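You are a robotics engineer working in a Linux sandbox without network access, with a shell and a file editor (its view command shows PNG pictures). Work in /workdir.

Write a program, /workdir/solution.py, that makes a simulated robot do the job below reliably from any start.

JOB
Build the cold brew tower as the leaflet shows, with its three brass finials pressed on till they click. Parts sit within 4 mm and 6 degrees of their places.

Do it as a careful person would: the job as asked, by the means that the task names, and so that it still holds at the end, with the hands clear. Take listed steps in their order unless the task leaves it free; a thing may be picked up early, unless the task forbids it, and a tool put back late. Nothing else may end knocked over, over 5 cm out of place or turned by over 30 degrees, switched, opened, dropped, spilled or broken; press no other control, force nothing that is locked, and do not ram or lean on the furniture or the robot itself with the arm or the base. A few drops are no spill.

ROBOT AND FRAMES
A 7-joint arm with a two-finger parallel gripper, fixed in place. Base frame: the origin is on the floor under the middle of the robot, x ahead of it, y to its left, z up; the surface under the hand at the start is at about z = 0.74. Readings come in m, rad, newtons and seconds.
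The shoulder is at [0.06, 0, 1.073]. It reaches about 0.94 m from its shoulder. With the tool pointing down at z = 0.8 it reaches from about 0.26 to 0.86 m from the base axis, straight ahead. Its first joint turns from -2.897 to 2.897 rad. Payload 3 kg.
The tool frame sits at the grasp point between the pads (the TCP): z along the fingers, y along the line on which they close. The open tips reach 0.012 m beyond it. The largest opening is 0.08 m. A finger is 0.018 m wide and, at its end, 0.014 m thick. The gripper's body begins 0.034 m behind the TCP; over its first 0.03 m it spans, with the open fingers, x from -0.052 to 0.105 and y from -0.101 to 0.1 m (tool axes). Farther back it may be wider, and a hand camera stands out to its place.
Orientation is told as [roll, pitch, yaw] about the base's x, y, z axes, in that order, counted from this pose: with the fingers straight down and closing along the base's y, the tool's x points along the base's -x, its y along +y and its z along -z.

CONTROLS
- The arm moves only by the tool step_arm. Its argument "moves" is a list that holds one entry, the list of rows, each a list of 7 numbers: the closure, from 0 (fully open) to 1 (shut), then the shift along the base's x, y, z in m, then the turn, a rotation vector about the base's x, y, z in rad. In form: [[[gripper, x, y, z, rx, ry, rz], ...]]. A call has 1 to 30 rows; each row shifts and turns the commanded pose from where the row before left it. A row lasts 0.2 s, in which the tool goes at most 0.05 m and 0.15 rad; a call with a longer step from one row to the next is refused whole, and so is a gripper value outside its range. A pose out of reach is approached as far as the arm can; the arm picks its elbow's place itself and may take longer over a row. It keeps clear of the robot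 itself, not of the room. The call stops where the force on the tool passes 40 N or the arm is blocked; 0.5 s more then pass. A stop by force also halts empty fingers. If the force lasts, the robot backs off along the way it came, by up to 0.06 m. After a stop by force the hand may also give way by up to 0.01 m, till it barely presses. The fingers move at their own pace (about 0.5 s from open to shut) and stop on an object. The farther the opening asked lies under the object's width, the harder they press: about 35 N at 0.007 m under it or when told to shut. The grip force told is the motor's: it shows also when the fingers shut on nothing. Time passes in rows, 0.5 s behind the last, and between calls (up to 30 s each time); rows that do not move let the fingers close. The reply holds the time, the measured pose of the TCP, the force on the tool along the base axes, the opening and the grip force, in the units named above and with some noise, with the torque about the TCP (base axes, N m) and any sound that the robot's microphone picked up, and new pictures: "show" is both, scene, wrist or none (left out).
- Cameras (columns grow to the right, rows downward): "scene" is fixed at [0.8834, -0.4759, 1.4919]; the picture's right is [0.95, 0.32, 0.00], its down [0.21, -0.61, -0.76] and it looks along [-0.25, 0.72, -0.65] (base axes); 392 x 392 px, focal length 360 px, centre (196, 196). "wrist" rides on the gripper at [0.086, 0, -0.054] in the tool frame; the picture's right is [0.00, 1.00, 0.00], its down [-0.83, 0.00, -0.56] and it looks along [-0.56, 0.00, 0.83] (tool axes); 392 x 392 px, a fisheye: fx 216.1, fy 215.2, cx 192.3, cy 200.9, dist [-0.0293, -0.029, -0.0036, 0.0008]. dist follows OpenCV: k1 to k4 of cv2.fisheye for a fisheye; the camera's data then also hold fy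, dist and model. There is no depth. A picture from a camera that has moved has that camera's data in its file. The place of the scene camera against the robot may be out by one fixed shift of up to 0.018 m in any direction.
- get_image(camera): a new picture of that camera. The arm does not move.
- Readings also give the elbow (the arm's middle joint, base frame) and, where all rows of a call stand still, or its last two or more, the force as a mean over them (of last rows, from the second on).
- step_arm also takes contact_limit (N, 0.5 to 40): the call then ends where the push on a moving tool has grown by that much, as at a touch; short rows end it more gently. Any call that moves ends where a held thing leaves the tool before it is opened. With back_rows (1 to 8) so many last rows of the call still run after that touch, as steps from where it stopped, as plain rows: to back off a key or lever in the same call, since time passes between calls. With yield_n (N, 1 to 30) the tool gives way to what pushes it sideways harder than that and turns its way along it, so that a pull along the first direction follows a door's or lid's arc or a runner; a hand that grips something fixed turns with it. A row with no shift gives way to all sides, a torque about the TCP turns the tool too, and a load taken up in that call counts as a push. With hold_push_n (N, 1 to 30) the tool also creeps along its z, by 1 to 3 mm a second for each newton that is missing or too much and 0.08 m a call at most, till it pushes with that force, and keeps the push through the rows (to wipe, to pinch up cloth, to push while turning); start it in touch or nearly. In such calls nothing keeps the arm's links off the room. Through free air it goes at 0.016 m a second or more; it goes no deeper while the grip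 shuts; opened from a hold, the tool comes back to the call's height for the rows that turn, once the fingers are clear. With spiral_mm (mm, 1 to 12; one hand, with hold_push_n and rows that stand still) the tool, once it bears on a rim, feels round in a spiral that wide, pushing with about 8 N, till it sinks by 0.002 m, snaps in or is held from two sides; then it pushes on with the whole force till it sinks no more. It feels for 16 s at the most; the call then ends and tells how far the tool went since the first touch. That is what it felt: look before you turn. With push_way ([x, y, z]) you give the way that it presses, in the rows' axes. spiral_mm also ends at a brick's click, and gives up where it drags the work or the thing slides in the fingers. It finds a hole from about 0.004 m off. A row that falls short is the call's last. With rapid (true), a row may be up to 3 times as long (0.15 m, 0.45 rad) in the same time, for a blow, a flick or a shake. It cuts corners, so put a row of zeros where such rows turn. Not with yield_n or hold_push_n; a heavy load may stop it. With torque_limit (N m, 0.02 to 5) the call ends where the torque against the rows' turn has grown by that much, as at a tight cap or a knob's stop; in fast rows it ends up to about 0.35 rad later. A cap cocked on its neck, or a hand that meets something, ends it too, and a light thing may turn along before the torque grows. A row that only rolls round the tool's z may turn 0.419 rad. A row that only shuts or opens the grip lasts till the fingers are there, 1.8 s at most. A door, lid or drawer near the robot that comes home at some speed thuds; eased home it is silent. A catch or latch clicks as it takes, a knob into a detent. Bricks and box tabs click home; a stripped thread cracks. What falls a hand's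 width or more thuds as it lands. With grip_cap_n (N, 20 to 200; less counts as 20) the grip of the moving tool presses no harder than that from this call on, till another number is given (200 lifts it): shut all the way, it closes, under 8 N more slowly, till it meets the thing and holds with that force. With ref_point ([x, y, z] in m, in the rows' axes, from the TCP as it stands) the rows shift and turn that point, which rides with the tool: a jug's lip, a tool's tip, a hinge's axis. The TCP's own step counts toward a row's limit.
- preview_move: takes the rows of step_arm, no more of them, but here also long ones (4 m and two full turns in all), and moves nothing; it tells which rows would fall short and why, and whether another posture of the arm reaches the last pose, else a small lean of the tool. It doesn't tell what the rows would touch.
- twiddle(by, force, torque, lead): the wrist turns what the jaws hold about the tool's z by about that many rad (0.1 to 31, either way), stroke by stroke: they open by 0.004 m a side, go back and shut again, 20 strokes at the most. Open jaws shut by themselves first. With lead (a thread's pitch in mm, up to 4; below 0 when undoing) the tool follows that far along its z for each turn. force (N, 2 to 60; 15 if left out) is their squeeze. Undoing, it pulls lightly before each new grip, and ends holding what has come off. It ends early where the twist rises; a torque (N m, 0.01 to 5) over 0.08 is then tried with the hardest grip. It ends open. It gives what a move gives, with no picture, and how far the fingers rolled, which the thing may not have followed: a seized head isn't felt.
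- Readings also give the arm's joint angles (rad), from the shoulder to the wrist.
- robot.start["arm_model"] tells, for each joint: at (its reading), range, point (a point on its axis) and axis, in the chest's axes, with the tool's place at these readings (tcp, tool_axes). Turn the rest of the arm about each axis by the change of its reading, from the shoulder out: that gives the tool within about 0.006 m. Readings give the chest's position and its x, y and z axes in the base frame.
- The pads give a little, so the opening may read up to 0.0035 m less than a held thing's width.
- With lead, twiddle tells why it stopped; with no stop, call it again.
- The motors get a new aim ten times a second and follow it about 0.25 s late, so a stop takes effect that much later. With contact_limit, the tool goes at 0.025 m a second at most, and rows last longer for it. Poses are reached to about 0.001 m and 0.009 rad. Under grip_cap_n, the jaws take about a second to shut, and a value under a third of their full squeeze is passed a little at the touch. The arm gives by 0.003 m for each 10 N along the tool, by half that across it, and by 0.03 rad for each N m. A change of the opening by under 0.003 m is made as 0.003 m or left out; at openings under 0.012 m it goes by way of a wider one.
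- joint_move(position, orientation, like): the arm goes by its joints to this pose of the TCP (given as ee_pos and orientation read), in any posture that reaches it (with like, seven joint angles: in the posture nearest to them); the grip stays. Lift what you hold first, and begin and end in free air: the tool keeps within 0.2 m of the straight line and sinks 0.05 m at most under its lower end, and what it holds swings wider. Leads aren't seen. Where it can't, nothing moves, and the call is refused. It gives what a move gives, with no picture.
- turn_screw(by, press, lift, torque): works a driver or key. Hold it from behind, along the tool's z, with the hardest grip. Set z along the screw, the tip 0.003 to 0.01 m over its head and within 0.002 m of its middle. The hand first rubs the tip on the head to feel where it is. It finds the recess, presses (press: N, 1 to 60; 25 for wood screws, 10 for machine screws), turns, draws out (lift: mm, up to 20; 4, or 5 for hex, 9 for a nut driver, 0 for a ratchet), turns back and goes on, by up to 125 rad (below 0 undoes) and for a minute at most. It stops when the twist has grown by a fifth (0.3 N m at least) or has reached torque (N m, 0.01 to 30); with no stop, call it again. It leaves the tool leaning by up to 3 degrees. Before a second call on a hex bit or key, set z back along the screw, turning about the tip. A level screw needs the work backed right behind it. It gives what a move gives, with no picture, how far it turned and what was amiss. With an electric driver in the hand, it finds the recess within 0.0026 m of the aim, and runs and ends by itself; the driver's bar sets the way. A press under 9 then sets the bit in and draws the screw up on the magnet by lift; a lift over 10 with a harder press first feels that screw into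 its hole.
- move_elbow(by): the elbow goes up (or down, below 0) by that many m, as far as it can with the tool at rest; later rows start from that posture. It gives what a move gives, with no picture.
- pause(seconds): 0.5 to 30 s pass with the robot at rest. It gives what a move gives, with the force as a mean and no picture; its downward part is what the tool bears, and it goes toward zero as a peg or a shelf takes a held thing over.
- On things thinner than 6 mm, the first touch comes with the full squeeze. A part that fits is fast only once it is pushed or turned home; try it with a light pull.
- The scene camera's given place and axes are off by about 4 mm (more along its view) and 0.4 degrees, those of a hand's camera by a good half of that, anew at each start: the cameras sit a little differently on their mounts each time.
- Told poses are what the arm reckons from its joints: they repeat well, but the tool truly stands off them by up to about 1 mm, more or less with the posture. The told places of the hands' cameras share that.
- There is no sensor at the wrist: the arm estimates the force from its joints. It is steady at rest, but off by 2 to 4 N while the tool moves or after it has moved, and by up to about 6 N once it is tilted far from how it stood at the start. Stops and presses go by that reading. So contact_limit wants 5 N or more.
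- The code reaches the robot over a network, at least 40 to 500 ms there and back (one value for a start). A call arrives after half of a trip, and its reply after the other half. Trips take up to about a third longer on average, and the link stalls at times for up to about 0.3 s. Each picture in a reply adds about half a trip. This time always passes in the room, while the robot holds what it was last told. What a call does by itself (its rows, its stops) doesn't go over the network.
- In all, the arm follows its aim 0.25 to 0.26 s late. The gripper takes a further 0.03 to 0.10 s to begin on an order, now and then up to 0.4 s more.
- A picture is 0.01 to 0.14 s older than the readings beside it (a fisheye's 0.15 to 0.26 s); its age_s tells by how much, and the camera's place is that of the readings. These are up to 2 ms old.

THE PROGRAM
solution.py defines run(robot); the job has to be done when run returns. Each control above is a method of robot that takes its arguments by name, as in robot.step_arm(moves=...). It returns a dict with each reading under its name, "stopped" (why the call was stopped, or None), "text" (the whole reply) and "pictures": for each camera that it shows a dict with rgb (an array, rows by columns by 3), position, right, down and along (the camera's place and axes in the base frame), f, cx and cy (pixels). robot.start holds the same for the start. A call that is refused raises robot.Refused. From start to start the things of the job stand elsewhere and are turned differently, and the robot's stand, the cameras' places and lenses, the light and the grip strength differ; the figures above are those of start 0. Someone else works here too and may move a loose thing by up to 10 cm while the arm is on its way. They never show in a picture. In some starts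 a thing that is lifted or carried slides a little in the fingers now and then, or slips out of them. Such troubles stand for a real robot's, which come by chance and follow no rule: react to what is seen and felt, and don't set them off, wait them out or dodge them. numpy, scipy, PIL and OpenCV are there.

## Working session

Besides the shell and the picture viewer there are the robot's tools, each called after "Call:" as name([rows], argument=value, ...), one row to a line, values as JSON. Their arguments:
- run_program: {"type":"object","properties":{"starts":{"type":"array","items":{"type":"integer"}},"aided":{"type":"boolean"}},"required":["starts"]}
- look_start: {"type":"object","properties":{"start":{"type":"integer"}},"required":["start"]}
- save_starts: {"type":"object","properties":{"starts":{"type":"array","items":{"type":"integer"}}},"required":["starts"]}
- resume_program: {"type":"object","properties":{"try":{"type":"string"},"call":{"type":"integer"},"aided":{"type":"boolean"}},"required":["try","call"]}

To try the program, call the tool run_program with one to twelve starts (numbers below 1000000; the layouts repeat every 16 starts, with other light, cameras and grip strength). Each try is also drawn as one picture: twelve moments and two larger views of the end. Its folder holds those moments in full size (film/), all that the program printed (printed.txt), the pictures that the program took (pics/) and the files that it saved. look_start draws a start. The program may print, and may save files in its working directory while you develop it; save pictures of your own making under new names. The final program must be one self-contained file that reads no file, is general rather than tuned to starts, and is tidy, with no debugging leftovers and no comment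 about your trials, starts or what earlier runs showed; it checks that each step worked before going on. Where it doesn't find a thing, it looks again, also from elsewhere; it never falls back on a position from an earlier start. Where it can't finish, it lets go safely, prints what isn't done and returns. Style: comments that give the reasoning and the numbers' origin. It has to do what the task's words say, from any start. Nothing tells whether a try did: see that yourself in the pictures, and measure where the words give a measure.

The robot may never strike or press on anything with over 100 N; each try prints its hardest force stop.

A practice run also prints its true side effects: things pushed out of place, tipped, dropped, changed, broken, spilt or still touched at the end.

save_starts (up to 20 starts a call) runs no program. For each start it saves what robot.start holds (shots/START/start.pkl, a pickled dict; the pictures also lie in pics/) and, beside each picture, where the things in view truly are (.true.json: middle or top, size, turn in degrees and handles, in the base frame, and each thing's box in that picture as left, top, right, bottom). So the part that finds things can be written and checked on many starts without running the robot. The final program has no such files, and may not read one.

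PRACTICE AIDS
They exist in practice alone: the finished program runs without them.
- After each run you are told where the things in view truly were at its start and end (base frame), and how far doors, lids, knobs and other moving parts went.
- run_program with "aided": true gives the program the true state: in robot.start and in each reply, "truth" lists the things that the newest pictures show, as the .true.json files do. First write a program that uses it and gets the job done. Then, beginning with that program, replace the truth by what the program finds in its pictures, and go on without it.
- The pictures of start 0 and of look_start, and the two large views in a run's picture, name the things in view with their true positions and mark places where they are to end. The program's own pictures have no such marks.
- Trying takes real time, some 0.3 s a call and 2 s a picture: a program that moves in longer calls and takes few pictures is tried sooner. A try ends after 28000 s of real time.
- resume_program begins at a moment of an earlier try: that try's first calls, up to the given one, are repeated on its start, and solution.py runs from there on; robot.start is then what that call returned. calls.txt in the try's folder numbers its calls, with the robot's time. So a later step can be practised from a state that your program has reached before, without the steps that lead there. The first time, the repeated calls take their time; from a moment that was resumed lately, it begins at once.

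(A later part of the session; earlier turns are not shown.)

```bash
cd /workdir && ls && wc -l src/*.py && ls runs | tail -20
```

```text
dev
pics
runs
shots
solution.py
src
start0
v
  222 src/a_shapes.py
  238 src/b_view.py
  175 src/c_map.py
  255 src/d_room.py
   90 src/e_arm.py
  177 src/f_plan.py
  257 src/g_bench.py
  304 src/h_job.py
 1718 total
009_start27
009_start28
009_start29
010_start4
011_start24
012_start24
013_start24
014_start24
015_start24
016_start24
017_start24
018_start24
019_start24
020_start24
021_start24
022_start24
023_start32
023_start33
023_start34
023_start35
```

```bash
cd /workdir && cat src/a_shapes.py src/b_view.py
```

```text
"""Build the cold brew tower in the order of the leaflet.

The wrist camera maps the table and is calibrated on the round base.  Every
part then goes through the same cycle: look, grip, measure it in the hand,
measure its seat, lower it under a force guard, check the depth, let go and
look again.  Lengths are in metres, angles in radians, all in the base frame.
"""
from dataclasses import dataclass, replace
from functools import cached_property

import cv2
import numpy as np
from scipy.optimize import least_squares
from scipy.spatial.transform import Rotation

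TABLE = 0.74                             # height of the table top
SHOULDER = np.array([0.06, 0.0, 1.073])
UP = np.array([0.0, 0.0, 1.0])
THIRDS = np.arange(3) * 2 * np.pi / 3    # the tower has three-fold symmetry


class Trouble(Exception):
    """A step did not work; the text says what was seen or felt."""


def turn(yaw=0.0, pitch=0.0):
    """Rotation by pitch about y, then by yaw about z."""
    c, s, cp, sp = np.cos(yaw), np.sin(yaw), np.cos(pitch), np.sin(pitch)
    return np.array([[c * cp, -s, c * sp], [s * cp, c, s * sp], [-sp, 0, cp]])


def heading(angle):
    angle = np.asarray(angle, float)
    return np.stack([np.cos(angle), np.sin(angle), 0 * angle], -1)


def wrap(angle, period=2 * np.pi):
    return (angle + period / 2) % period - period / 2


def polar(point):
    """Distance and azimuth of a point from the shoulder's upright axis."""
    dx, dy = point[0] - SHOULDER[0], point[1] - SHOULDER[1]
    return np.hypot(dx, dy), np.arctan2(dy, dx)


def apart(a, b):
    return np.hypot(a[0] - b[0], a[1] - b[1])


# --------------------------------------------------------------------------
# The kit.  Sizes are measured from close wrist pictures of each part and from
# the jaws' opening on it.  A part's frame has its origin under its middle.
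# --------------------------------------------------------------------------

SPACING = 0.0015    # between outline points: about 3 px at working distance
PITCH = 0.068       # radius of the circle on which the three posts stand
PIN = 0.0049        # radius of pins, tenons and the valve needle
POST = 0.0094       # radius of a post's wooden body


def ring(r, z, x=0.0, y=0.0):
    """Points and tangents of a level circle."""
    angles = np.linspace(0, 2 * np.pi, int(np.clip(2 * np.pi * r / SPACING, 16, 140)), False)
    return heading(angles) * r + [x, y, z], heading(angles + np.pi / 2)


def segment(a, b):
    a, b = np.array(a, float), np.array(b, float)
    length = np.linalg.norm(b - a)
    count = int(np.clip(length / SPACING, 3, 40))
    along = (np.arange(count)[:, None] + 0.5) / count
    return a + along * (b - a), np.tile((b - a) / length, (count, 1))


@dataclass
class Shape:
    """What a kind of part looks like, what room it takes and how it is held."""
    height: float
    solid: list          # upright cylinders (x, y, r, bottom, top)
    edges: list = ()     # sharp edges, as (points, tangents)
    walls: list = ()     # cylinders (x, y, r, bottom, top) seen by their sides
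    domes: list = ()     # half balls (x, y, r, z of the middle)
    width: float = 0.0   # between the pads
    tips: float = 0.0    # height of the fingertips over the part's foot
    clear: bool = False  # glass hides nothing behind it

    def outline(self, eye):
        """Points and tangents of all edges and silhouettes seen from eye."""
        curves = list(self.edges)
        for x, y, r, bottom, top in self.walls:
            toward = np.arctan2(eye[1] - y, eye[0] - x)
            if apart(eye, (x, y)) > 1.3 * r:
                aside = np.arccos(r / apart(eye, (x, y)))
                for side in heading([toward - aside, toward + aside]) * r + [x, y, 0]:
                    curves.append(segment(side + bottom * UP, side + top * UP))
        for x, y, r, z in self.domes:
            sight = eye - [x, y, z]
            distance = np.linalg.norm(sight)
            axes = np.linalg.svd(sight[None])[2][[1, 2, 0]]
            points, tangents = ring(r * np.sqrt(1 - (r / distance) ** 2), 0)
            points = points @ axes + sight * (r / distance) ** 2
            upper = points[:, 2] > 0
            curves.append((points[upper] + [x, y, z], tangents[upper] @ axes))
        return np.vstack([c[0] for c in curves]), np.vstack([c[1] for c in curves])


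def post_shape(tenon, sleeve, shoulder, top):
    """A wooden body with a tenon or a brass sleeve below and a chamfered pin on top."""
    body, pin = (0, 0, POST, tenon, shoulder), (0, 0, PIN, shoulder, top - 0.0015)
    rings = {(POST, tenon), (POST, sleeve), (POST, shoulder), (PIN, shoulder), (PIN, top - 0.0015), (0.0034, top)}
    return Shape(top, [body, pin, (0, 0, PIN, 0, tenon), (0, 0, 0.0034, shoulder, top)],
                 [ring(*size) for size in sorted(rings)], [body, pin], width=2 * POST, tips=shoulder - 0.018)


def lid_shape(r, hole):
    """A flange of 9 mm on a plug; the fingertips stay just over the flange's edge."""
    flange = (0, 0, r, 0.007, 0.016)
    return Shape(0.016, [flange, (0, 0, r - 0.004, 0, 0.007)],
                 [ring(r, 0.016), ring(r, 0.007), ring(hole, 0.016)], [flange], width=2 * r, tips=0.0075)


def glass_shape(r, height, band, foot):
    """A glass with walls of 3 mm and a coloured band, maybe on a narrower foot."""
    return Shape(height, [(0, 0, r, foot, height), (0, 0, 0.022, 0, foot)],
                 [ring(r, band - 0.0022), ring(r, band + 0.0022), ring(r, height), ring(r - 0.003, height)],
                 [(0, 0, r, foot, height)], width=2 * r, tips=height - 0.022, clear=True)


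def shelf_shape():
    """A ring with three arms 30 mm wide, each with a hole for a pin."""
    top, outer, half = 0.012, 0.0405, 0.015
    edges, solid = [ring(0.0235, top)], [(0, 0, outer, 0, top)]
    rim, rim_tangents = ring(outer, top)
    bare = np.abs(wrap(np.arctan2(rim[:, 1], rim[:, 0]), THIRDS[1])) > 0.45
    edges.append((rim[bare], rim_tangents[bare]))
    for way, across in zip(heading(THIRDS), heading(THIRDS + np.pi / 2)):
        end, end_tangents = ring(half, top, *way[:2] * (PITCH - 0.0006))
        beyond = end @ way > PITCH
        edges += [ring(0.006, top, *way[:2] * PITCH), (end[beyond], end_tangents[beyond])]
        for side in (-half * across + top * UP, half * across + top * UP):
            edges.append(segment(side + outer * way, side + PITCH * way))
        solid += [(*way[:2] * r, half, 0, top) for r in (0.043, 0.055, PITCH)]
    return Shape(top, solid, edges, width=2 * half, tips=0.002)


# Places in the rack's frame: walnut posts and needle in one row at 50 mm,
# beech posts in a second row between them.  z is each part's foot.
RACK_PLACES = ([("walnut post", (x, 0.025, 0.008)) for x in (0.025, -0.025, -0.075)]
               + [("beech post", (x, -0.025, 0.024)) for x in (0.05, 0.0, -0.05)]
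               + [("needle", (0.075, 0.025, 0.006))])
RACK_CORNERS = np.array([[x * 0.1, y * 0.05, 0.024] for x, y in ((1, 1), (-1, 1), (-1, -1), (1, -1))])

SHAPES = {
    "base": Shape(0.026, [(0, 0, 0.09, 0.004, 0.026)],
                  [ring(0.09, 0.026), ring(0.09, 0.004), ring(0.03, 0.026)]
                  + [ring(0.0052, 0.026, *way[:2] * PITCH) for way in heading(THIRDS)]),
    "rack": Shape(0.024, [(x, y, 0.03, 0, 0.024) for x in (-0.08, -0.04, 0, 0.04, 0.08)
                          for y in (-0.028, 0.028)],
                  [segment(RACK_CORNERS[i - 1], RACK_CORNERS[i]) for i in range(4)]),
    "walnut post": post_shape(0.016, 0.016, 0.136, 0.162),
    "beech post": post_shape(0.0, 0.015, 0.100, 0.122),
    "needle": Shape(0.105, [(0, 0, PIN, 0, 0.105)], [ring(PIN, 0.105), ring(PIN, 0.0)],
                    [(0, 0, PIN, 0, 0.105)], width=2 * PIN, tips=0.083),
    "coaster": Shape(0.016, [(0, 0, 0.0289, 0, 0.016)],
                     [ring(0.0289, 0.016), ring(0.026, 0.016), ring(0.0289, 0.0013)],
                     [(0, 0, 0.0289, 0.001, 0.016)], width=0.058, tips=0.006),
    "carafe": glass_shape(0.025, 0.072, 0.058, 0.0),
    "grounds glass": glass_shape(0.027, 0.056, 0.046, 0.02),
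    "water glass": glass_shape(0.029, 0.075, 0.065, 0.02),
    "white lid": lid_shape(0.025, 0.0079),
    "red lid": lid_shape(0.027, 0.0064),
    "blue lid": lid_shape(0.029, 0.0064),
    "filter": Shape(0.080, [(0, 0, 0.0185, 0, 0.0048), (0, 0, 0.004, 0, 0.080)],
                    [ring(0.0185, 0.0048), ring(0.004, 0.0048), ring(0.0038, 0.080)], [(0, 0, 0.004, 0.005, 0.079)],
                    width=0.008, tips=0.058),
    "finial": Shape(0.024, [(0, 0, 0.0098, 0, 0.012), (0, 0, 0.0067, 0, 0.0205), (0, 0, 0.002, 0, 0.023)],
                    [ring(0.0098, 0.0013)], [(0, 0, 0.0098, 0.001, 0.012)], [(0, 0, 0.0095, 0.0138)],
                    width=0.0196, tips=0.002),
    "shelf": shelf_shape(),
}


@dataclass(eq=False)
class Part:
    """One thing on the table and where it is believed to be."""
    kind: str
    at: np.ndarray
    axes: np.ndarray
    built: bool = False     # it is a part of the tower
    racked: bool = False    # it stands in the rack

    @property
    def shape(self):
        return SHAPES[self.kind]

    @property
    def yaw(self):
        return np.arctan2(self.axes[1, 0], self.axes[0, 0])

    @property
    def lean(self):
        return np.arccos(min(self.axes[2, 2], 1.0))

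    def point(self, local):
        return self.at + np.asarray(local, float) @ self.axes.T

    def cylinders(self):
        """The room it takes, as rows (x, y, r, bottom, top) in the base frame."""
        solid = np.array(self.shape.solid, float)
        middles = self.point(np.c_[solid[:, :2], solid[:, 3:].mean(1)])
        half = (solid[:, 4] - solid[:, 3]) / 2
        return np.c_[middles[:, :2], solid[:, 2], middles[:, 2] - half, middles[:, 2] + half]


def standing(kind, xy, yaw=0.0):
    return Part(kind, np.array([xy[0], xy[1], TABLE]), turn(yaw))


def cylinders_of(parts):
    return np.vstack([part.cylinders() for part in parts] + [np.zeros((0, 5))])


# --------------------------------------------------------------------------
# Pictures, and fitting the outline of a part to their edges.
# --------------------------------------------------------------------------

FINGERS_DOWN = np.diag([-1.0, 1.0, -1.0])    # tool axes at orientation [0, 0, 0]


def tool_axes(reply):
    return Rotation.from_euler("xyz", reply["orientation"]).as_matrix() @ FINGERS_DOWN


def box_corners(x, y, z):
    return np.array([[a, b, c] for a in x for b in y for c in z])


class View:
    """A picture with its camera.  mount corrects the told camera: a shift and a
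    turn in the camera's own axes, and a relative change of the focal length."""

    def __init__(self, reply, camera, mount):
        self.picture = picture = reply["pictures"][camera]
        left, _, right = np.linalg.svd([picture["right"], picture["down"], picture["along"]])
        self.told_axes = left @ right
        self.rgb = np.asarray(picture["rgb"], np.float32)
        smooth = cv2.GaussianBlur(self.rgb, (0, 0), 1.0)
        self.slopes = [cv2.Sobel(smooth, cv2.CV_32F, dx, 1 - dx, ksize=1) for dx in (1, 0)]
        self.remount(mount)
        rows, columns = np.indices(self.rgb.shape[:2])
        self.free = np.ones(rows.shape, np.uint8)
        self.free[:3] = self.free[-3:] = self.free[:, :3] = self.free[:, -3:] = 0
        if camera == "wrist":
            self.mask_hand(reply, columns - picture["cx"], rows - picture["cy"])

    def remount(self, mount):
        self.eye = self.picture["position"] + mount[:3] @ self.told_axes
        self.axes = Rotation.from_rotvec(mount[3:6]).as_matrix() @ self.told_axes
        self.focal = (1 + mount[6]) * np.array([self.picture["f"], self.picture.get("fy", self.picture["f"])])

    def mask_hand(self, reply, du, dv):
        """Blank the lens's black rim, the gripper's body and the two fingers."""
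        self.free[(np.hypot(du, dv) > 210) | (dv > 144 - 0.0022 * du ** 2)] = 0
        inner = reply["opening"] / 2
        for side in (-1, 1):
            pad = box_corners((-0.011, 0.011), (inner, inner + 0.018), (-0.010, 0.014))
            root = box_corners((-0.013, 0.013), (inner + 0.002, inner + 0.034), (-0.036,))
            corners = np.vstack([pad, root]) * [1, side, 1] @ tool_axes(reply).T + reply["ee_pos"]
            cv2.fillConvexPoly(self.free, cv2.convexHull(self.project(corners).round().astype(np.int32)), 0)

    def project(self, points):
        local = (points - self.eye) @ self.axes.T
        off = np.hypot(local[..., 0], local[..., 1]) + 1e-12
        angle = np.minimum(np.arctan2(off, local[..., 2]), 1.5)
        if self.picture.get("model") == "fisheye":
            radius = angle * np.polyval([*self.picture["dist"][::-1], 1], angle ** 2)
        else:
            radius = np.tan(angle)
        centre = [self.picture["cx"], self.picture["cy"]]
        return centre + self.focal * local[..., :2] * (radius / off)[..., None]

    def shows(self, uv):
        return sample(self.free, uv, cv2.INTER_NEAREST) > 0

    def evidence(self, uv, normal):
        """Near 1 where the colour steps across the outline; near 0 on grain, which
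        makes steps of under 4 levels, and on edges that run another way."""
        right, down = (sample(slope, uv) for slope in self.slopes)
        across = ((right * normal[:, :1] + down * normal[:, 1:]) ** 2).sum(-1)
        along = (right ** 2 + down ** 2).sum(-1) - across
        return across / (across + 4 * along + 4.0 ** 2)

    def edge_near(self, uv, normal, reach):
        """Offset along each normal to the best colour step, and its strength."""
        steps = np.arange(-reach - 1, reach + 1.01, 0.5)
        line = uv[:, None] + steps[:, None] * normal[:, None]
        tangent = normal[:, None, ::-1] * [1, -1]
        profile = np.mean([sample(self.rgb, line + k * tangent) for k in (-2, -1, 0, 1, 2)], 0)
        slope = np.linalg.norm(profile[:, 2:] - profile[:, :-2], axis=2)
        before, here, after = slope[:, :-2], slope[:, 1:-1], slope[:, 2:]
        peaks = here * (here >= before) * (here >= after)
        best = np.arange(len(uv)), (peaks * np.exp(-0.5 * (steps[2:-2] / reach) ** 2)).argmax(1)
        bend = np.minimum(before - 2 * here + after, -1e-6)[best]
        refine = np.clip(0.25 * (before - after)[best] / bend, -0.5, 0.5)
        return steps[2:-2][best[1]] + refine, peaks[best]


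def sample(image, uv, how=cv2.INTER_LINEAR):
    """The image's values at pixel positions given as one or two axes of points."""
    grid = np.asarray(uv, np.float32)
    values = cv2.remap(image, grid if grid.ndim == 3 else grid[None], None, how)
    return values if grid.ndim == 3 else values[0]


def hidden(points, eye, cylinders):
    """Which points lie behind one of the upright cylinders, seen from eye."""
    x, y, r, bottom, top = cylinders.T[:, :, None]
    way = eye - points
    # The stretch of each sight line that runs at the cylinder's height, kept
    # 0.3 mm inside it so that a cylinder does not hide its own outline.
    rise = np.where(np.abs(way[:, 2]) < 1e-6, 1e-6, way[:, 2])
    ends = (np.stack([bottom + 3e-4, top - 3e-4]) - points[:, 2]) / rise
    first, last = np.maximum(ends.min(0), 0), np.minimum(ends.max(0), 1)
    dx, dy = points[:, 0] - x, points[:, 1] - y
    nearest = np.clip(-(dx * way[:, 0] + dy * way[:, 1]) / (way[:, 0] ** 2 + way[:, 1] ** 2 + 1e-12), first, last)
    return ((first < last) & (np.hypot(dx + nearest * way[:, 0], dy + nearest * way[:, 1]) < r - 3e-4)).any(0)


def visible_outline(view, part, others):
    """Outline points of the part that the view shows, in the part's frame, and
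    their normals in the picture."""
    eye = (view.eye - part.at) @ part.axes
    points, tangents = part.shape.outline(eye)
    uv = view.project(part.point(points))
    along = view.project(part.point(points + 1e-4 * tangents)) - uv
    normals = along[:, ::-1] * [1, -1] / (np.linalg.norm(along, axis=1, keepdims=True) + 1e-12)
    seen = view.shows(uv)
    seen &= ~hidden(part.point(points), view.eye, cylinders_of(o for o in others if not o.shape.clear))
    if not part.shape.clear:
        seen &= ~hidden(points, eye, np.array(part.shape.solid, float))
    return points[seen], normals[seen]


def nudged(part, change, frame, pivot):
    """The part shifted and turned about pivot; change is told in frame's axes."""
    rotation = Rotation.from_rotvec(frame @ change[3:6]).as_matrix()
    return replace(part, at=pivot + rotation @ (part.at - pivot) + frame @ change[:3], axes=rotation @ part.axes)


def fit_edges(views, others, apply, start, spread, reaches):
    """Robust Gauss-Newton fit of an outline to the edges of some views.

    apply(values) gives the part for the unknowns; spread is how far each may
    be from zero.  Returns the values and the share of the outline that lies
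    on an edge."""
    values, free = np.array(start, float), np.flatnonzero(spread)
    support = 0.0
    for reach in reaches:
        part, found = apply(values), []
        for view in views:
            points, normals = visible_outline(view, part, others)
            if len(points):
                uv = view.project(part.point(points))
                offset, strength = view.edge_near(uv, normals, reach)
                found.append((view, points, normals, uv + offset[:, None] * normals, strength))
        if sum(len(f[1]) for f in found) < 12:
            return values, 0.0

        def misses(trial):
            moved = apply(trial)
            return np.concatenate([((view.project(moved.point(points)) - edge) * normals).sum(1)
                                   for view, points, normals, edge, _ in found])

        strength = np.concatenate([f[4] for f in found])
        trust = strength ** 2 / (strength ** 2 + 6.0 ** 2)    # grain alone makes steps of about 3 levels
        miss = misses(values)
        slopes = np.stack([(misses(values + 1e-5 * np.eye(len(values))[i]) - miss) / 1e-5 for i in free], 1)
        step = np.zeros(len(free))
        for _ in range(6):
            weight = trust / (1 + ((miss + slopes @ step) / (0.2 * reach)) ** 2)
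            normal = slopes.T @ (slopes * weight[:, None]) + np.diag(spread[free] ** -2)
            step = -np.linalg.solve(normal, slopes.T @ (weight * miss) + values[free] / spread[free] ** 2)
        values[free] += step
        evidence = np.concatenate([view.evidence(edge, normals) for view, _, normals, edge, _ in found])
        support = np.mean((np.abs(miss + slopes @ step) < 0.8) * evidence)
    return values, support


def measure(views, part, others, spread, search=(), frame=np.eye(3), pivot=None):
    """Find the part near where it is believed to be.

    spread holds the likely errors of its shift and turn in frame's axes (0 for
    none); search lists (index, values) to be tried in all combinations first.
    Returns the corrected part and the share of its outline that was found."""
    pivot = part.at if pivot is None else pivot
    starts = [np.zeros(6)]
    if search:
        cells = np.indices([len(values) for _, values in search]).reshape(len(search), -1).T
        grid = np.zeros((len(cells), 6))
        for column, (index, values) in enumerate(search):
            grid[:, index] = values[cells[:, column]]
        rotations = Rotation.from_rotvec(grid[:, 3:] @ frame.T).as_matrix().transpose(0, 2, 1)
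        shifts = pivot + grid[:, None, :3] @ frame.T
        score = np.zeros(len(grid))
        for view in views:
            points, normals = visible_outline(view, part, others)
            if len(points):
                score += view.evidence(view.project((part.point(points) - pivot) @ rotations + shifts), normals).sum(1)
        # Rings lie close together, so the three best distinct placings all get a fit.
        for _ in range(3):
            best = score.argmax()
            starts.append(grid[best])
            score[np.abs(cells - cells[best]).max(1) <= 1] = -1
    fits = [fit_edges(views, others, lambda v: nudged(part, v, frame, pivot), start, np.array(spread, float),
                      (3, 2, 2, 1.5, 1.5)) for start in starts]
    # A fit from the believed place wins a near tie.
    values, support = fits[np.argmax([fit[1] + 0.04 * (number == 0) for number, fit in enumerate(fits)])]
    return nudged(part, values, frame, pivot), support


def in_sight(view, part, others):
    """The share of the part's outline that the view should show."""
    whole = part.shape.outline((view.eye - part.at) @ part.axes)[0]
    return len(visible_outline(view, part, others)[0]) / len(whole)


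def span(reach, step):
    return np.arange(-reach, reach + step / 2, step)


def calibrate(views, base, others, mount, doubt):
    """Fit the wrist camera's mount and the base's place to views of the base;
    mount is the best guess so far, and doubt scales how far it may be out.
    Returns the mount, the base and the share of its outline that was found."""
    base = standing("base", base.at, base.yaw)

    def apply(values):
        for view in views:
            view.remount(mount + values[6:])
        return nudged(base, values, np.eye(3), base.at)

    # Each view is first matched on its own, as the mount may be off by 1 cm.
    marks = np.vstack([heading(THIRDS) * PITCH, heading(THIRDS + np.pi) * PITCH]) + 0.026 * UP
    search = [(0, span(0.016, 0.002)), (1, span(0.016, 0.002)), (5, span(0.08, 0.04))]
    pixels = []
    for view in views:
        found, _ = measure([view], base, others, (0.01, 0.01, 0.005, 0, 0, 0.1), search)
        pixels.append(view.project(found.point(marks)))
    # The camera sits some 3 mm and 0.3 degrees off its told place.
    spread = np.r_[0.01, 0.01, 1e-6, 1e-6, 1e-6, 0.1, doubt * np.array([0.003] * 3 + [0.005] * 3 + [0.002])]

    def misses(scaled):
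        points = apply(scaled * spread).point(marks)
        return np.r_[np.ravel([view.project(points) - uv for view, uv in zip(views, pixels)]), 0.2 * scaled]

    start = least_squares(misses, np.zeros(13), loss="soft_l1", f_scale=0.5).x * spread
    values, support = fit_edges(views, others, apply, start, spread, (2, 2, 1.5, 1.5))
    return mount + values[6:], apply(values), support
```

```bash
cd /workdir && cat src/c_map.py src/d_room.py
```

```text
# --------------------------------------------------------------------------
# Finding things on the table, to within a few millimetres.
# --------------------------------------------------------------------------

CELL = 0.002
LEAFLET_HALF = 0.21    # the leaflet is an A3 sheet that leans back by 30 degrees

# Bigger and plainer things come first, as each find blanks out its place.
LOOSE_KINDS = ["shelf", "shelf", "red lid", "blue lid", "coaster", "white lid", "grounds glass",
               "water glass", "carafe", "filter", "finial", "finial", "finial"]


def ramp(value, low, high):
    return np.clip((value - low) / (high - low), 0, 1)


def tints(rgb):
    """Warmth (red over blue), greenness and lightness as logarithms, so that
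    light and colour cast only add a constant to them."""
    red, green, blue = np.moveaxis(np.log(rgb + 6), -1, 0)
    return np.stack([red - blue, green - (red + blue) / 2, (red + green + blue) / 3], -1)


def mean_over(image, inside, reach):
    """Mean of the image over a figure round each cell; inside(x, y) draws it."""
    kernel = inside(*np.meshgrid(*[span(CELL * np.ceil(reach / CELL), CELL)] * 2)).astype(np.float32)
    return cv2.filter2D(image.astype(np.float32), -1, kernel / kernel.sum())


def ring_mean(image, inner, outer):
    return mean_over(image, lambda x, y: (np.hypot(x, y) >= inner) & (np.hypot(x, y) <= outer), outer)


def box_mean(image, yaw, xs, ys):
    def inside(x, y):
        along, across = x * np.cos(yaw) + y * np.sin(yaw), y * np.cos(yaw) - x * np.sin(yaw)
        return (along >= xs[0]) & (along <= xs[1]) & (across >= ys[0]) & (across <= ys[1])
    return mean_over(image, inside, np.hypot(np.abs(xs).max(), np.abs(ys).max()))


class TableMap:
    """Views laid over each other as seen from straight above.  What is at the
    chosen height comes out sharp; colours are told against the table's."""

    def __init__(self, views, middle, reach):
        x, y = np.meshgrid(middle[0] + span(reach, CELL), middle[1] + span(reach, CELL))
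        self.cells = np.stack([x, y, np.full_like(x, TABLE)], -1)
        self.views = [(view, self.against_table(view)) for view in views]
        self.layers = {}

    @staticmethod
    def against_table(view):
        """The table is the one large bluish surface under the camera."""
        colours = tints(view.rgb)
        under = np.stack(np.meshgrid(span(0.6, 0.01), span(0.6, 0.01), [0.0]), -1)[:, :, 0]
        uv = view.project(under * (view.eye[2] - TABLE + 0.1) / 0.4 + [*view.eye[:2], TABLE])
        seen = sample(colours, uv)[view.shows(uv)]
        cool = np.percentile(seen[:, 0], 10)
        return colours - np.median(seen[np.abs(seen[:, 0] - cool) < 0.1], 0)

    def layer(self, height):
        """Warmth, greenness and lightness on a level plane; near views count most."""
        if height not in self.layers:
            total, weights = np.zeros(self.cells.shape, np.float32), np.zeros(self.cells.shape[:2], np.float32)
            for view, colours in self.views:
                reach = 2.5 * (view.eye[2] - TABLE)
                near = np.ix_(np.abs(self.cells[:, 0, 1] - view.eye[1]) < reach,
                              np.abs(self.cells[0, :, 0] - view.eye[0]) < reach)
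                points = self.cells[near] + height * UP
                if points.size:
                    uv = view.project(points)
                    weight = view.shows(uv) * (0.3 / np.linalg.norm(points - view.eye, axis=-1)) ** 4
                    total[near] += weight[..., None] * sample(colours, uv)
                    weights[near] += weight
            unseen = weights == 0
            total[unseen], weights[unseen] = (0.3, 0, -2), 1    # nothing in the kit is this dark
            self.layers[height] = np.moveaxis(total / weights[..., None], -1, 0)
        return self.layers[height]

    def bare(self, height=0.0):
        warm, green, light = self.layer(height)
        return ramp(np.abs(warm), 0.18, 0.09) * ramp(light, -1.2, -0.9)

    def walnut(self, height):
        warm, green, light = self.layer(height)
        return ramp(warm, 0.22, 0.4) * ramp(green, 0.0, -0.025) * ramp(green, -0.2, -0.13) * ramp(light, 0.2, 0.0)

    def band(self, signal, r):
        """How much a thin circle stands out on both sides, all the way round."""
        stands_out = []
        for middle in np.arange(8) * np.pi / 4:
            inner, on, outer = (
                mean_over(signal, lambda x, y: (np.abs(np.hypot(x, y) - radius) < 0.0014)
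                          & (np.abs(wrap(np.arctan2(y, x) - middle)) < np.pi / 8), r + 0.006)
                for radius in (r - 0.0045, r, r + 0.0045))
            stands_out.append(on - np.maximum(inner, outer))
        return np.sort(stands_out, 0)[1:-1].mean(0)

    def score(self, kind, yaw):
        """How well the kind fits at each cell: about 1 on it, about 0 elsewhere.
        The limits lie between the table's colour and that of the material."""
        if kind == "base":
            return ring_mean(self.walnut(0.026), 0, 0.085) - ring_mean(self.walnut(0.026), 0.1, 0.115)
        if kind == "shelf":
            wood = self.walnut(0.012)
            arms = np.min([box_mean(wood, yaw + third, (0.04, 0.078), (-0.012, 0.012)) for third in THIRDS], 0)
            gaps = np.mean([box_mean(wood, yaw + third, (-0.075, -0.05), (-0.02, 0.02)) for third in THIRDS], 0)
            return (arms + ring_mean(wood, 0.026, 0.038)) / 2 - (gaps + ring_mean(wood, 0, 0.014)) / 2
        if kind == "rack":
            warm, green, _ = self.layer(0.024)
            wood = ramp(warm, 0.4, 0.65) * ramp(green, -0.05, -0.01)
            return 2 * box_mean(wood, yaw, (-0.1, 0.1), (-0.05, 0.05)) - 1.6 * box_mean(wood, yaw, (-0.115, 0.115), (-0.065, 0.065))
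        if kind == "leaflet":    # the middle of its foot line, with yaw pointing into it
            warm, _, light = self.layer(0.0)
            paper = ramp(warm, 0.1, 0.2) * ramp(light, -0.05, 0.15)
            return (box_mean(paper, yaw, (0, 0.03), (-LEAFLET_HALF, LEAFLET_HALF))
                    * box_mean(self.bare(), yaw, (-0.02, 0), (-LEAFLET_HALF, LEAFLET_HALF)))
        shape = SHAPES[kind]
        r = shape.solid[0][2]
        if shape.clear:
            warm, green, _ = self.layer(round(np.mean([edge[0][0, 2] for edge in shape.edges[:2]]), 3))
            signal = {"carafe": 40 * warm, "grounds glass": 10 * warm - 20 * green,
                      "water glass": -20 * warm - 20 * green}[kind]
            green = self.layer(0.03)[1]    # the glass itself is a little greener than the table
            tint = ramp(ring_mean(green, 0, r) - np.minimum(ring_mean(green, r + 0.01, r + 0.025), 0.01), -0.004, 0.012)
            return (self.band(signal, r) * (0.2 + 0.8 * tint if kind == "carafe" else 1)
                    * ramp(ring_mean(self.bare(), 0, 0.05), 0.15, 0.45))
        if shape.height > 0.1:    # only on its axis is a post wood or brass at every height
            slices = [ramp(self.layer(height)[0], 0.2, 0.4) for height in (0.025, 0.06, 0.095)]
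            return (np.min([ring_mean(cut, 0, 0.7 * r) for cut in slices], 0)
                    - np.min([ring_mean(cut, r + 0.005, r + 0.012) for cut in slices], 0))
        height = {"filter": 0.004, "finial": 0.012}.get(kind, 0.016)
        warm, green, light = self.layer(height)
        pale = ramp(warm, 0.08, 0.15) * ramp(warm, 0.5, 0.35)
        material = {"red lid": ramp(warm, 0.3, 0.6) * ramp(green, -0.12, -0.2),
                    "blue lid": ramp(warm, -0.15, -0.3),
                    "coaster": ramp(warm, 0.5, 0.68) * ramp(green, -0.05, -0.015),
                    "white lid": pale * ramp(light, 0.1, 0.35),
                    "filter": pale * ramp(light, -0.5, -0.25),
                    "finial": ramp(warm, 0.35, 0.65) * ramp(green, -0.01, 0.04)}[kind]
        hole = 0.009 if kind.endswith("lid") else 0
        return (ring_mean(material, hole, r - 0.001) - ring_mean(material, r + 0.004, r + 0.012)) \
            * ramp(ring_mean(self.bare(), r + 0.01, r + 0.03), 0.1, 0.3)

    def inland(self):
        """Distance from each cell to the table's edge; negative off the table."""
        bare = cv2.morphologyEx((self.bare() > 0.5).astype(np.uint8), cv2.MORPH_OPEN, np.ones((9, 9), np.uint8))
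        patches = cv2.findContours(bare, cv2.RETR_EXTERNAL, cv2.CHAIN_APPROX_SIMPLE)[0]
        top = np.zeros_like(bare)
        cv2.fillConvexPoly(top, cv2.convexHull(max(patches, key=cv2.contourArea)), 1)
        return CELL * (cv2.distanceTransform(top, cv2.DIST_L2, 5) - cv2.distanceTransform(1 - top, cv2.DIST_L2, 5))

    def room(self, cylinders):
        """Distance from each cell to the nearest of the cylinders."""
        room = np.full(self.cells.shape[:2], 1.0)
        for x, y, r, _, _ in cylinders:
            room = np.minimum(room, np.hypot(self.cells[..., 0] - x, self.cells[..., 1] - y) - r)
        return room

    def find(self, kind, others):
        """The best place for the kind that is not taken by others, and its score."""
        period = {"shelf": THIRDS[1], "rack": np.pi, "leaflet": 2 * np.pi}.get(kind, 0.1)
        radius = SHAPES[kind].solid[0][2] if kind in SHAPES else 0
        allowed = self.room(cylinders_of(others)) > radius - 0.005

        def best_at(yaw):
            score = self.score(kind, yaw) * allowed
            return score.max(), yaw, self.cells.reshape(-1, 3)[score.argmax()]

        best = max(map(best_at, np.arange(0, period, 0.2)), key=lambda b: b[0])
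        if period > 0.1:
            best = max(map(best_at, best[1] + span(0.09, 0.03)), key=lambda b: b[0])
        return standing(kind, best[2], best[1]), best[0]


# --------------------------------------------------------------------------
# Where the hand may go: reach, clearance, grips and routes.
# --------------------------------------------------------------------------

CAMERA_AHEAD = 0.086        # the wrist camera stands out this far along the tool's x
WRIST_REACH = 0.708         # shoulder to wrist; the links add up to 0.719
TWISTS = (-1.85, 3.4)       # tool yaw less azimuth that the last joint allows, 0.2 to spare
AMPLE = 0.012               # clearance beyond which a grip gets no better
TIGHT = 0.003               # least clearance that is accepted


@dataclass
class Pose:
    """A pose of the tool.  At twist 0 the camera is on the robot's side of the
    fingers; a positive pitch raises the camera and tips the fingers toward it.
    The tool never rolls, so the pads stay flat on upright sides."""
    tcp: np.ndarray
    yaw: float
    pitch: float = 0.0

    @property
    def axes(self):
        return turn(self.yaw, self.pitch) @ FINGERS_DOWN

    @property
    def twist(self):
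        """Counted within the last joint's travel, so it is unambiguous."""
        middle = np.mean(TWISTS)
        return middle + wrap(self.yaw - polar(self.tcp)[1] - middle)

    def moved(self, shift):
        return replace(self, tcp=self.tcp + shift)

    def at_height(self, z):
        return self.moved((z - self.tcp[2]) * UP)

    @cached_property
    def links(self):
        """Wrist and elbow, the wrist's cross axis and the forearm's axis, with the
        elbow at its highest.  From the arm's model: the wrist lies 0.207 behind
        the TCP and 0.088 aside, the links are 0.327 and 0.393 long, and the
        forearm's axis passes 0.21 rad over the elbow."""
        fingers, ahead = self.axes[:, 2], heading(polar(self.tcp)[1])
        for _ in range(3):
            aside = ahead - fingers * (ahead @ fingers)
            aside /= np.linalg.norm(aside)
            wrist = self.tcp - 0.207 * fingers - 0.088 * aside
            (r, azimuth), rise = polar(wrist), wrist[2] - SHOULDER[2]
            slope, length = np.arctan2(rise, r), min(np.hypot(r, rise), 0.719)
            lower = slope - np.arccos(min((length ** 2 + 0.393 ** 2 - 0.327 ** 2) / (2 * length * 0.393), 1))
            steep = max(lower - 0.21, -1.2)    # beyond the upright, the wrist keeps its side
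            ahead = turn(azimuth, -steep)[:, 0]
        return wrist, wrist - 0.393 * turn(azimuth, -lower)[:, 0], np.cross(aside, fingers), turn(azimuth, 0.21 - lower)[:, 0]

    def overreach(self):
        return np.linalg.norm(self.links[0] - SHOULDER) - WRIST_REACH

    def possible(self):
        near = polar(self.links[0])[0] < 0.17    # the hand would meet the robot's own column
        return self.overreach() <= 0 and not near and TWISTS[0] <= self.twist <= TWISTS[1]

    def within_reach(self):
        pose = self
        while pose.overreach() > 0 and polar(pose.tcp)[0] > 0.3:
            pose = pose.moved(-heading(polar(pose.tcp)[1]) * (pose.overreach() + 0.001))
        return pose


def facing(tcp, twist, pitch=0.0):
    return Pose(np.array(tcp, float), polar(tcp)[1] + twist, pitch)


def box_points(x, y, z, step=0.007):
    """Points on the faces of a box, as balls of no size."""
    axes = [np.linspace(*limits, int(np.ceil(abs(limits[1] - limits[0]) / step)) + 1) for limits in (x, y, z)]
    grid = np.stack(np.meshgrid(*axes, [0.0], indexing="ij"), -1)[:, :, :, 0]
    skin = np.ones(grid.shape[:3], bool)
    skin[1:-1, 1:-1, 1:-1] = False
    return grid[skin]


# The hand in tool axes as balls (x, y, z, r), from the data sheet and from
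# scene pictures: body, its thicker top, a box at the back, the camera with its
# stalk, then the arm's last link and the handle on it.
HAND = np.vstack([box_points((-0.021, 0.021), (-0.101, 0.101), (-0.035, -0.065), 0.009),
                  box_points((-0.028, 0.028), (-0.101, 0.101), (-0.08, -0.115), 0.014),
                  box_points((-0.053, -0.028), (-0.016, 0.016), (-0.048, -0.09), 0.009),
                  box_points((0.07, 0.112), (-0.016, 0.016), (-0.048, -0.09), 0.009),
                  [[0.045, 0, -0.1, 0.018], [0.07, 0, -0.095, 0.018], [0, 0, -0.15, 0.048],
                   [0, -0.06, -0.14, 0.036], [0, 0, -0.21, 0.06]]])
FINGER = np.vstack([box_points((-0.010, 0.010), (0, 0.015), (0.0127, -0.008), 0.005),
                    box_points((-0.011, 0.011), (0.002, 0.022), (-0.014, -0.019), 0.006),
                    box_points((-0.011, 0.011), (0.002, 0.027), (-0.025, -0.035), 0.006)])


def hand_balls(opening, held=None):
    """The hand with its fingers, and with the part that it holds (in tool axes)."""
    finger = FINGER + [0, opening / 2, 0, 0]
    balls = [HAND, finger, finger * [1, -1, 1, 1]]
    for x, y, r, bottom, top in held.shape.solid if held else ():
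        # Rings up the side, and more under the bottom, where a pin could strike.
        rings = [(r, z) for z in np.linspace(bottom, top, 2 + int((top - bottom) / 0.015))]
        for radius, z in rings + [(radius, bottom) for radius in np.arange(r - 0.009, 0, -0.009)]:
            points = held.point(heading(np.linspace(0, 2 * np.pi, 6 + int(radius / 0.002), False)) * radius + [x, y, z])
            balls.append(np.c_[points, np.zeros(len(points))])
    return np.vstack(balls)


# The forearm as balls (to the left of the wrist, back from it, r), from scene
# pictures.  It holds the wrist by a wide plate on its left.
FOREARM = np.array([[0, 0, 0.056], [0.04, 0, 0.06], [0.08, 0, 0.06], [0.095, 0.05, 0.042], [0.09, 0.09, 0.036],
                    [0.08, 0.135, 0.036], [0.05, 0.18, 0.046], [0, 0.22, 0.062], [0, 0.28, 0.062], [0, 0.34, 0.07]])
SWAY = 0.012      # how far the forearm strays from the model with the elbow set right,
DRIFT = 0.032     # and after a long way, on which the elbow drifts aside


def forearm_balls(pose, slack):
    wrist, _, left, ahead = pose.links
    return np.c_[wrist + FOREARM[:, :1] * left - FOREARM[:, 1:2] * ahead, FOREARM[:, 2] + slack]


class Room:
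    """The fixed surroundings: the leaflet, and the wall behind the table."""

    def __init__(self, table_map, leaflet):
        self.cells, self.inland, self.leaflet = table_map.cells, table_map.inland(), leaflet
        self.caution = 0.0    # more room is left after each unforeseen contact

    def from_edge(self, points):
        cell = (points[..., :2] - self.cells[0, 0, :2]) / CELL
        return sample(self.inland, np.clip(cell, 0, len(self.inland) - 1))

    def from_leaflet(self, points):
        if self.leaflet is None:
            return np.ones(points.shape[:-1])
        inward, aside, up = np.moveaxis((points - self.leaflet.at) @ self.leaflet.axes, -1, 0)
        # A sheet that rises at 60 degrees to 0.26; its ends are known less well.
        return np.max([0.5 * up - 0.866 * inward - 0.003, np.abs(aside) - LEAFLET_HALF - 0.015, up - 0.27], 0)

    def clearance(self, pose, balls, cylinders, slack=SWAY):
        """Least distance from hand and forearm to the cylinders and the room."""
        balls = np.vstack([np.c_[balls[:, :3] @ pose.axes.T + pose.tcp, balls[:, 3]], forearm_balls(pose, slack + self.caution)])
        points, radii = balls[:, :3], balls[:, 3]
        least = min((self.from_leaflet(points) - radii).min(), points[:len(HAND), 2].min() - TABLE)
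        far = np.hypot(*(points - SHOULDER)[:, :2].T) > 0.9    # only there can the table end at a wall
        if far.any():
            least = min(least, (self.from_edge(points[far]) - radii[far]).min())
        low = points[:, 2] - radii < cylinders[:, 4].max(initial=0) + 0.05
        if low.any():
            points, radii = points[low].astype(np.float32), radii[low]
            corner = np.abs(cylinders[:, :2] - pose.tcp[:2]).max(1) - cylinders[:, 2]
            x, y, r, bottom, top = cylinders[(corner < 0.22) | (cylinders[:, 4] > TABLE + 0.1)].T[:, :, None].astype(np.float32)
            out = np.hypot(points[:, 0] - x, points[:, 1] - y) - r
            over = np.maximum(points[:, 2] - top, bottom - points[:, 2])
            gaps = np.hypot(np.maximum(out, 0), np.maximum(over, 0)) + np.minimum(np.maximum(out, over), 0)
            least = (gaps - radii).min(initial=least)
        return least

    def shaft(self, pose, rise, balls, cylinders):
        """Least clearance on the way straight up from a pose."""
        if not pose.possible() or not pose.moved(rise * UP).possible():
            return -1.0
        least = 1.0
        for lift in np.linspace(0, rise, 2 + int(rise / 0.02)):
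            least = min(least, self.clearance(pose.moved(lift * UP), balls, cylinders))
            if least < 0:
                break
        return least

    def route(self, start, goal, balls, cylinders):
        """Legs of poses from start to goal: up, across and down, as low as is
        safe, and bowed toward the robot if the tower is in the way."""
        ends = [(pose, min(self.clearance(pose, balls, cylinders), 0.02)) for pose in (start, goal)]

        def spare(pose, slack):
            # 25 mm are wanted in passing; near the ends, what the ends allow.
            wanted = min([0.025 + self.caution]
                         + [gap - 0.002 + 0.3 * (apart(pose.tcp, end.tcp) + 0.1 * abs(wrap(pose.yaw - end.yaw)))
                            for end, gap in ends])
            return self.clearance(pose, balls, cylinders, slack) - wanted

        lowest, best = max(start.tcp[2], goal.tcp[2]), (-np.inf, None)
        far = apart(start.tcp, goal.tcp) > 0.11
        slacks = SWAY, DRIFT if far or abs(start.twist - goal.twist) > 0.3 else SWAY, SWAY
        if far:
            # Loose parts may be moved unseen, so long ways lead over the tallest (0.08).
            lowest = max(lowest, TABLE + 0.095 - min((balls[:, :3] @ pose.axes[2]).min() for pose in (start, goal)))
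        options = [(height, bow) for height in np.arange(lowest, max(lowest, 1.25) + 0.01, 0.025) for bow in (0, 0.12, 0.3)]
        for height, bow in sorted(options, key=lambda option: option[0] + 0.6 * option[1]):
            high = start.at_height(height), goal.at_height(height)
            legs = [sweep(start, high[0]), sweep(*high, bow), sweep(high[1], goal)]
            worst = np.inf
            for pose, slack in ((pose, slack) for leg, slack in zip(legs, slacks) for pose in leg):
                worst = min(worst, spare(pose, slack))
                if worst < best[0]:
                    break
            if worst >= 0:
                return legs
            best = max(best, (worst, legs), key=lambda b: b[0])
        if best[0] < -0.012:
            raise Trouble("no clear way for the hand")
        return best[1]


def sweep(start, goal, bow=0.0):
    """Poses round the shoulder from start to goal, 2.5 cm or 0.1 rad apart."""
    first, last = (np.array([*polar(pose.tcp), pose.tcp[2], pose.twist, pose.pitch]) for pose in (start, goal))
    change = np.abs(last - first)
    length = np.linalg.norm(change[:3] * [1, max(first[0], last[0]), 1]) + 2 * bow
    count = int(np.ceil(max(length / 0.025, (change[1] + change[3] + change[4]) / 0.1) - 1e-6))
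    poses = []
    for share in np.arange(1, count + 1) / max(count, 1):
        r, azimuth, z, twist, pitch = first + share * (last - first)
        r = max(r - bow * np.sin(np.pi * share), min(r, 0.36))
        poses.append(Pose(heading(azimuth) * r + [*SHOULDER[:2], z], azimuth + twist, pitch).within_reach())
    return poses


@dataclass
class Grip:
    """How the tool stands to an upright part.  arm is, for a shelf, the angle of
    the gripped arm from the tool's yaw; round parts are taken at their middle,
    or with the TCP a little behind it."""
    kind: str
    pitch: float
    arm: float = 0.0
    behind: float = 0.0

    @property
    def opening(self):
        return SHAPES[self.kind].width + 0.010    # 5 mm a side to come down with

    def pose(self, at, yaw):
        # The fingertips end 0.0127 beyond the TCP and are 0.018 wide; the
        # middle of the pads is 0.003 beyond it.
        dip = 0.0127 * np.cos(self.pitch) + 0.009 * abs(np.sin(self.pitch))
        tcp = at + (SHAPES[self.kind].tips + dip) * UP + (0.003 * np.sin(self.pitch) + self.behind) * heading(yaw)
        if self.kind == "shelf":
            tcp = tcp + 0.053 * heading(yaw + self.arm)    # between the ring and the arm's hole
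        return Pose(tcp, yaw, self.pitch)

    def yaws(self, part):
        if self.kind == "shelf":
            return part.yaw + THIRDS - self.arm
        return polar(part.at)[1] + np.arange(-10, 20) * np.pi / 18


def in_tool(part, tcp, axes):
    return replace(part, at=(part.at - tcp) @ axes, axes=axes.T @ part.axes)


def in_room(held, tcp, axes):
    return replace(held, at=tcp + axes @ held.at, axes=axes @ held.axes)
```

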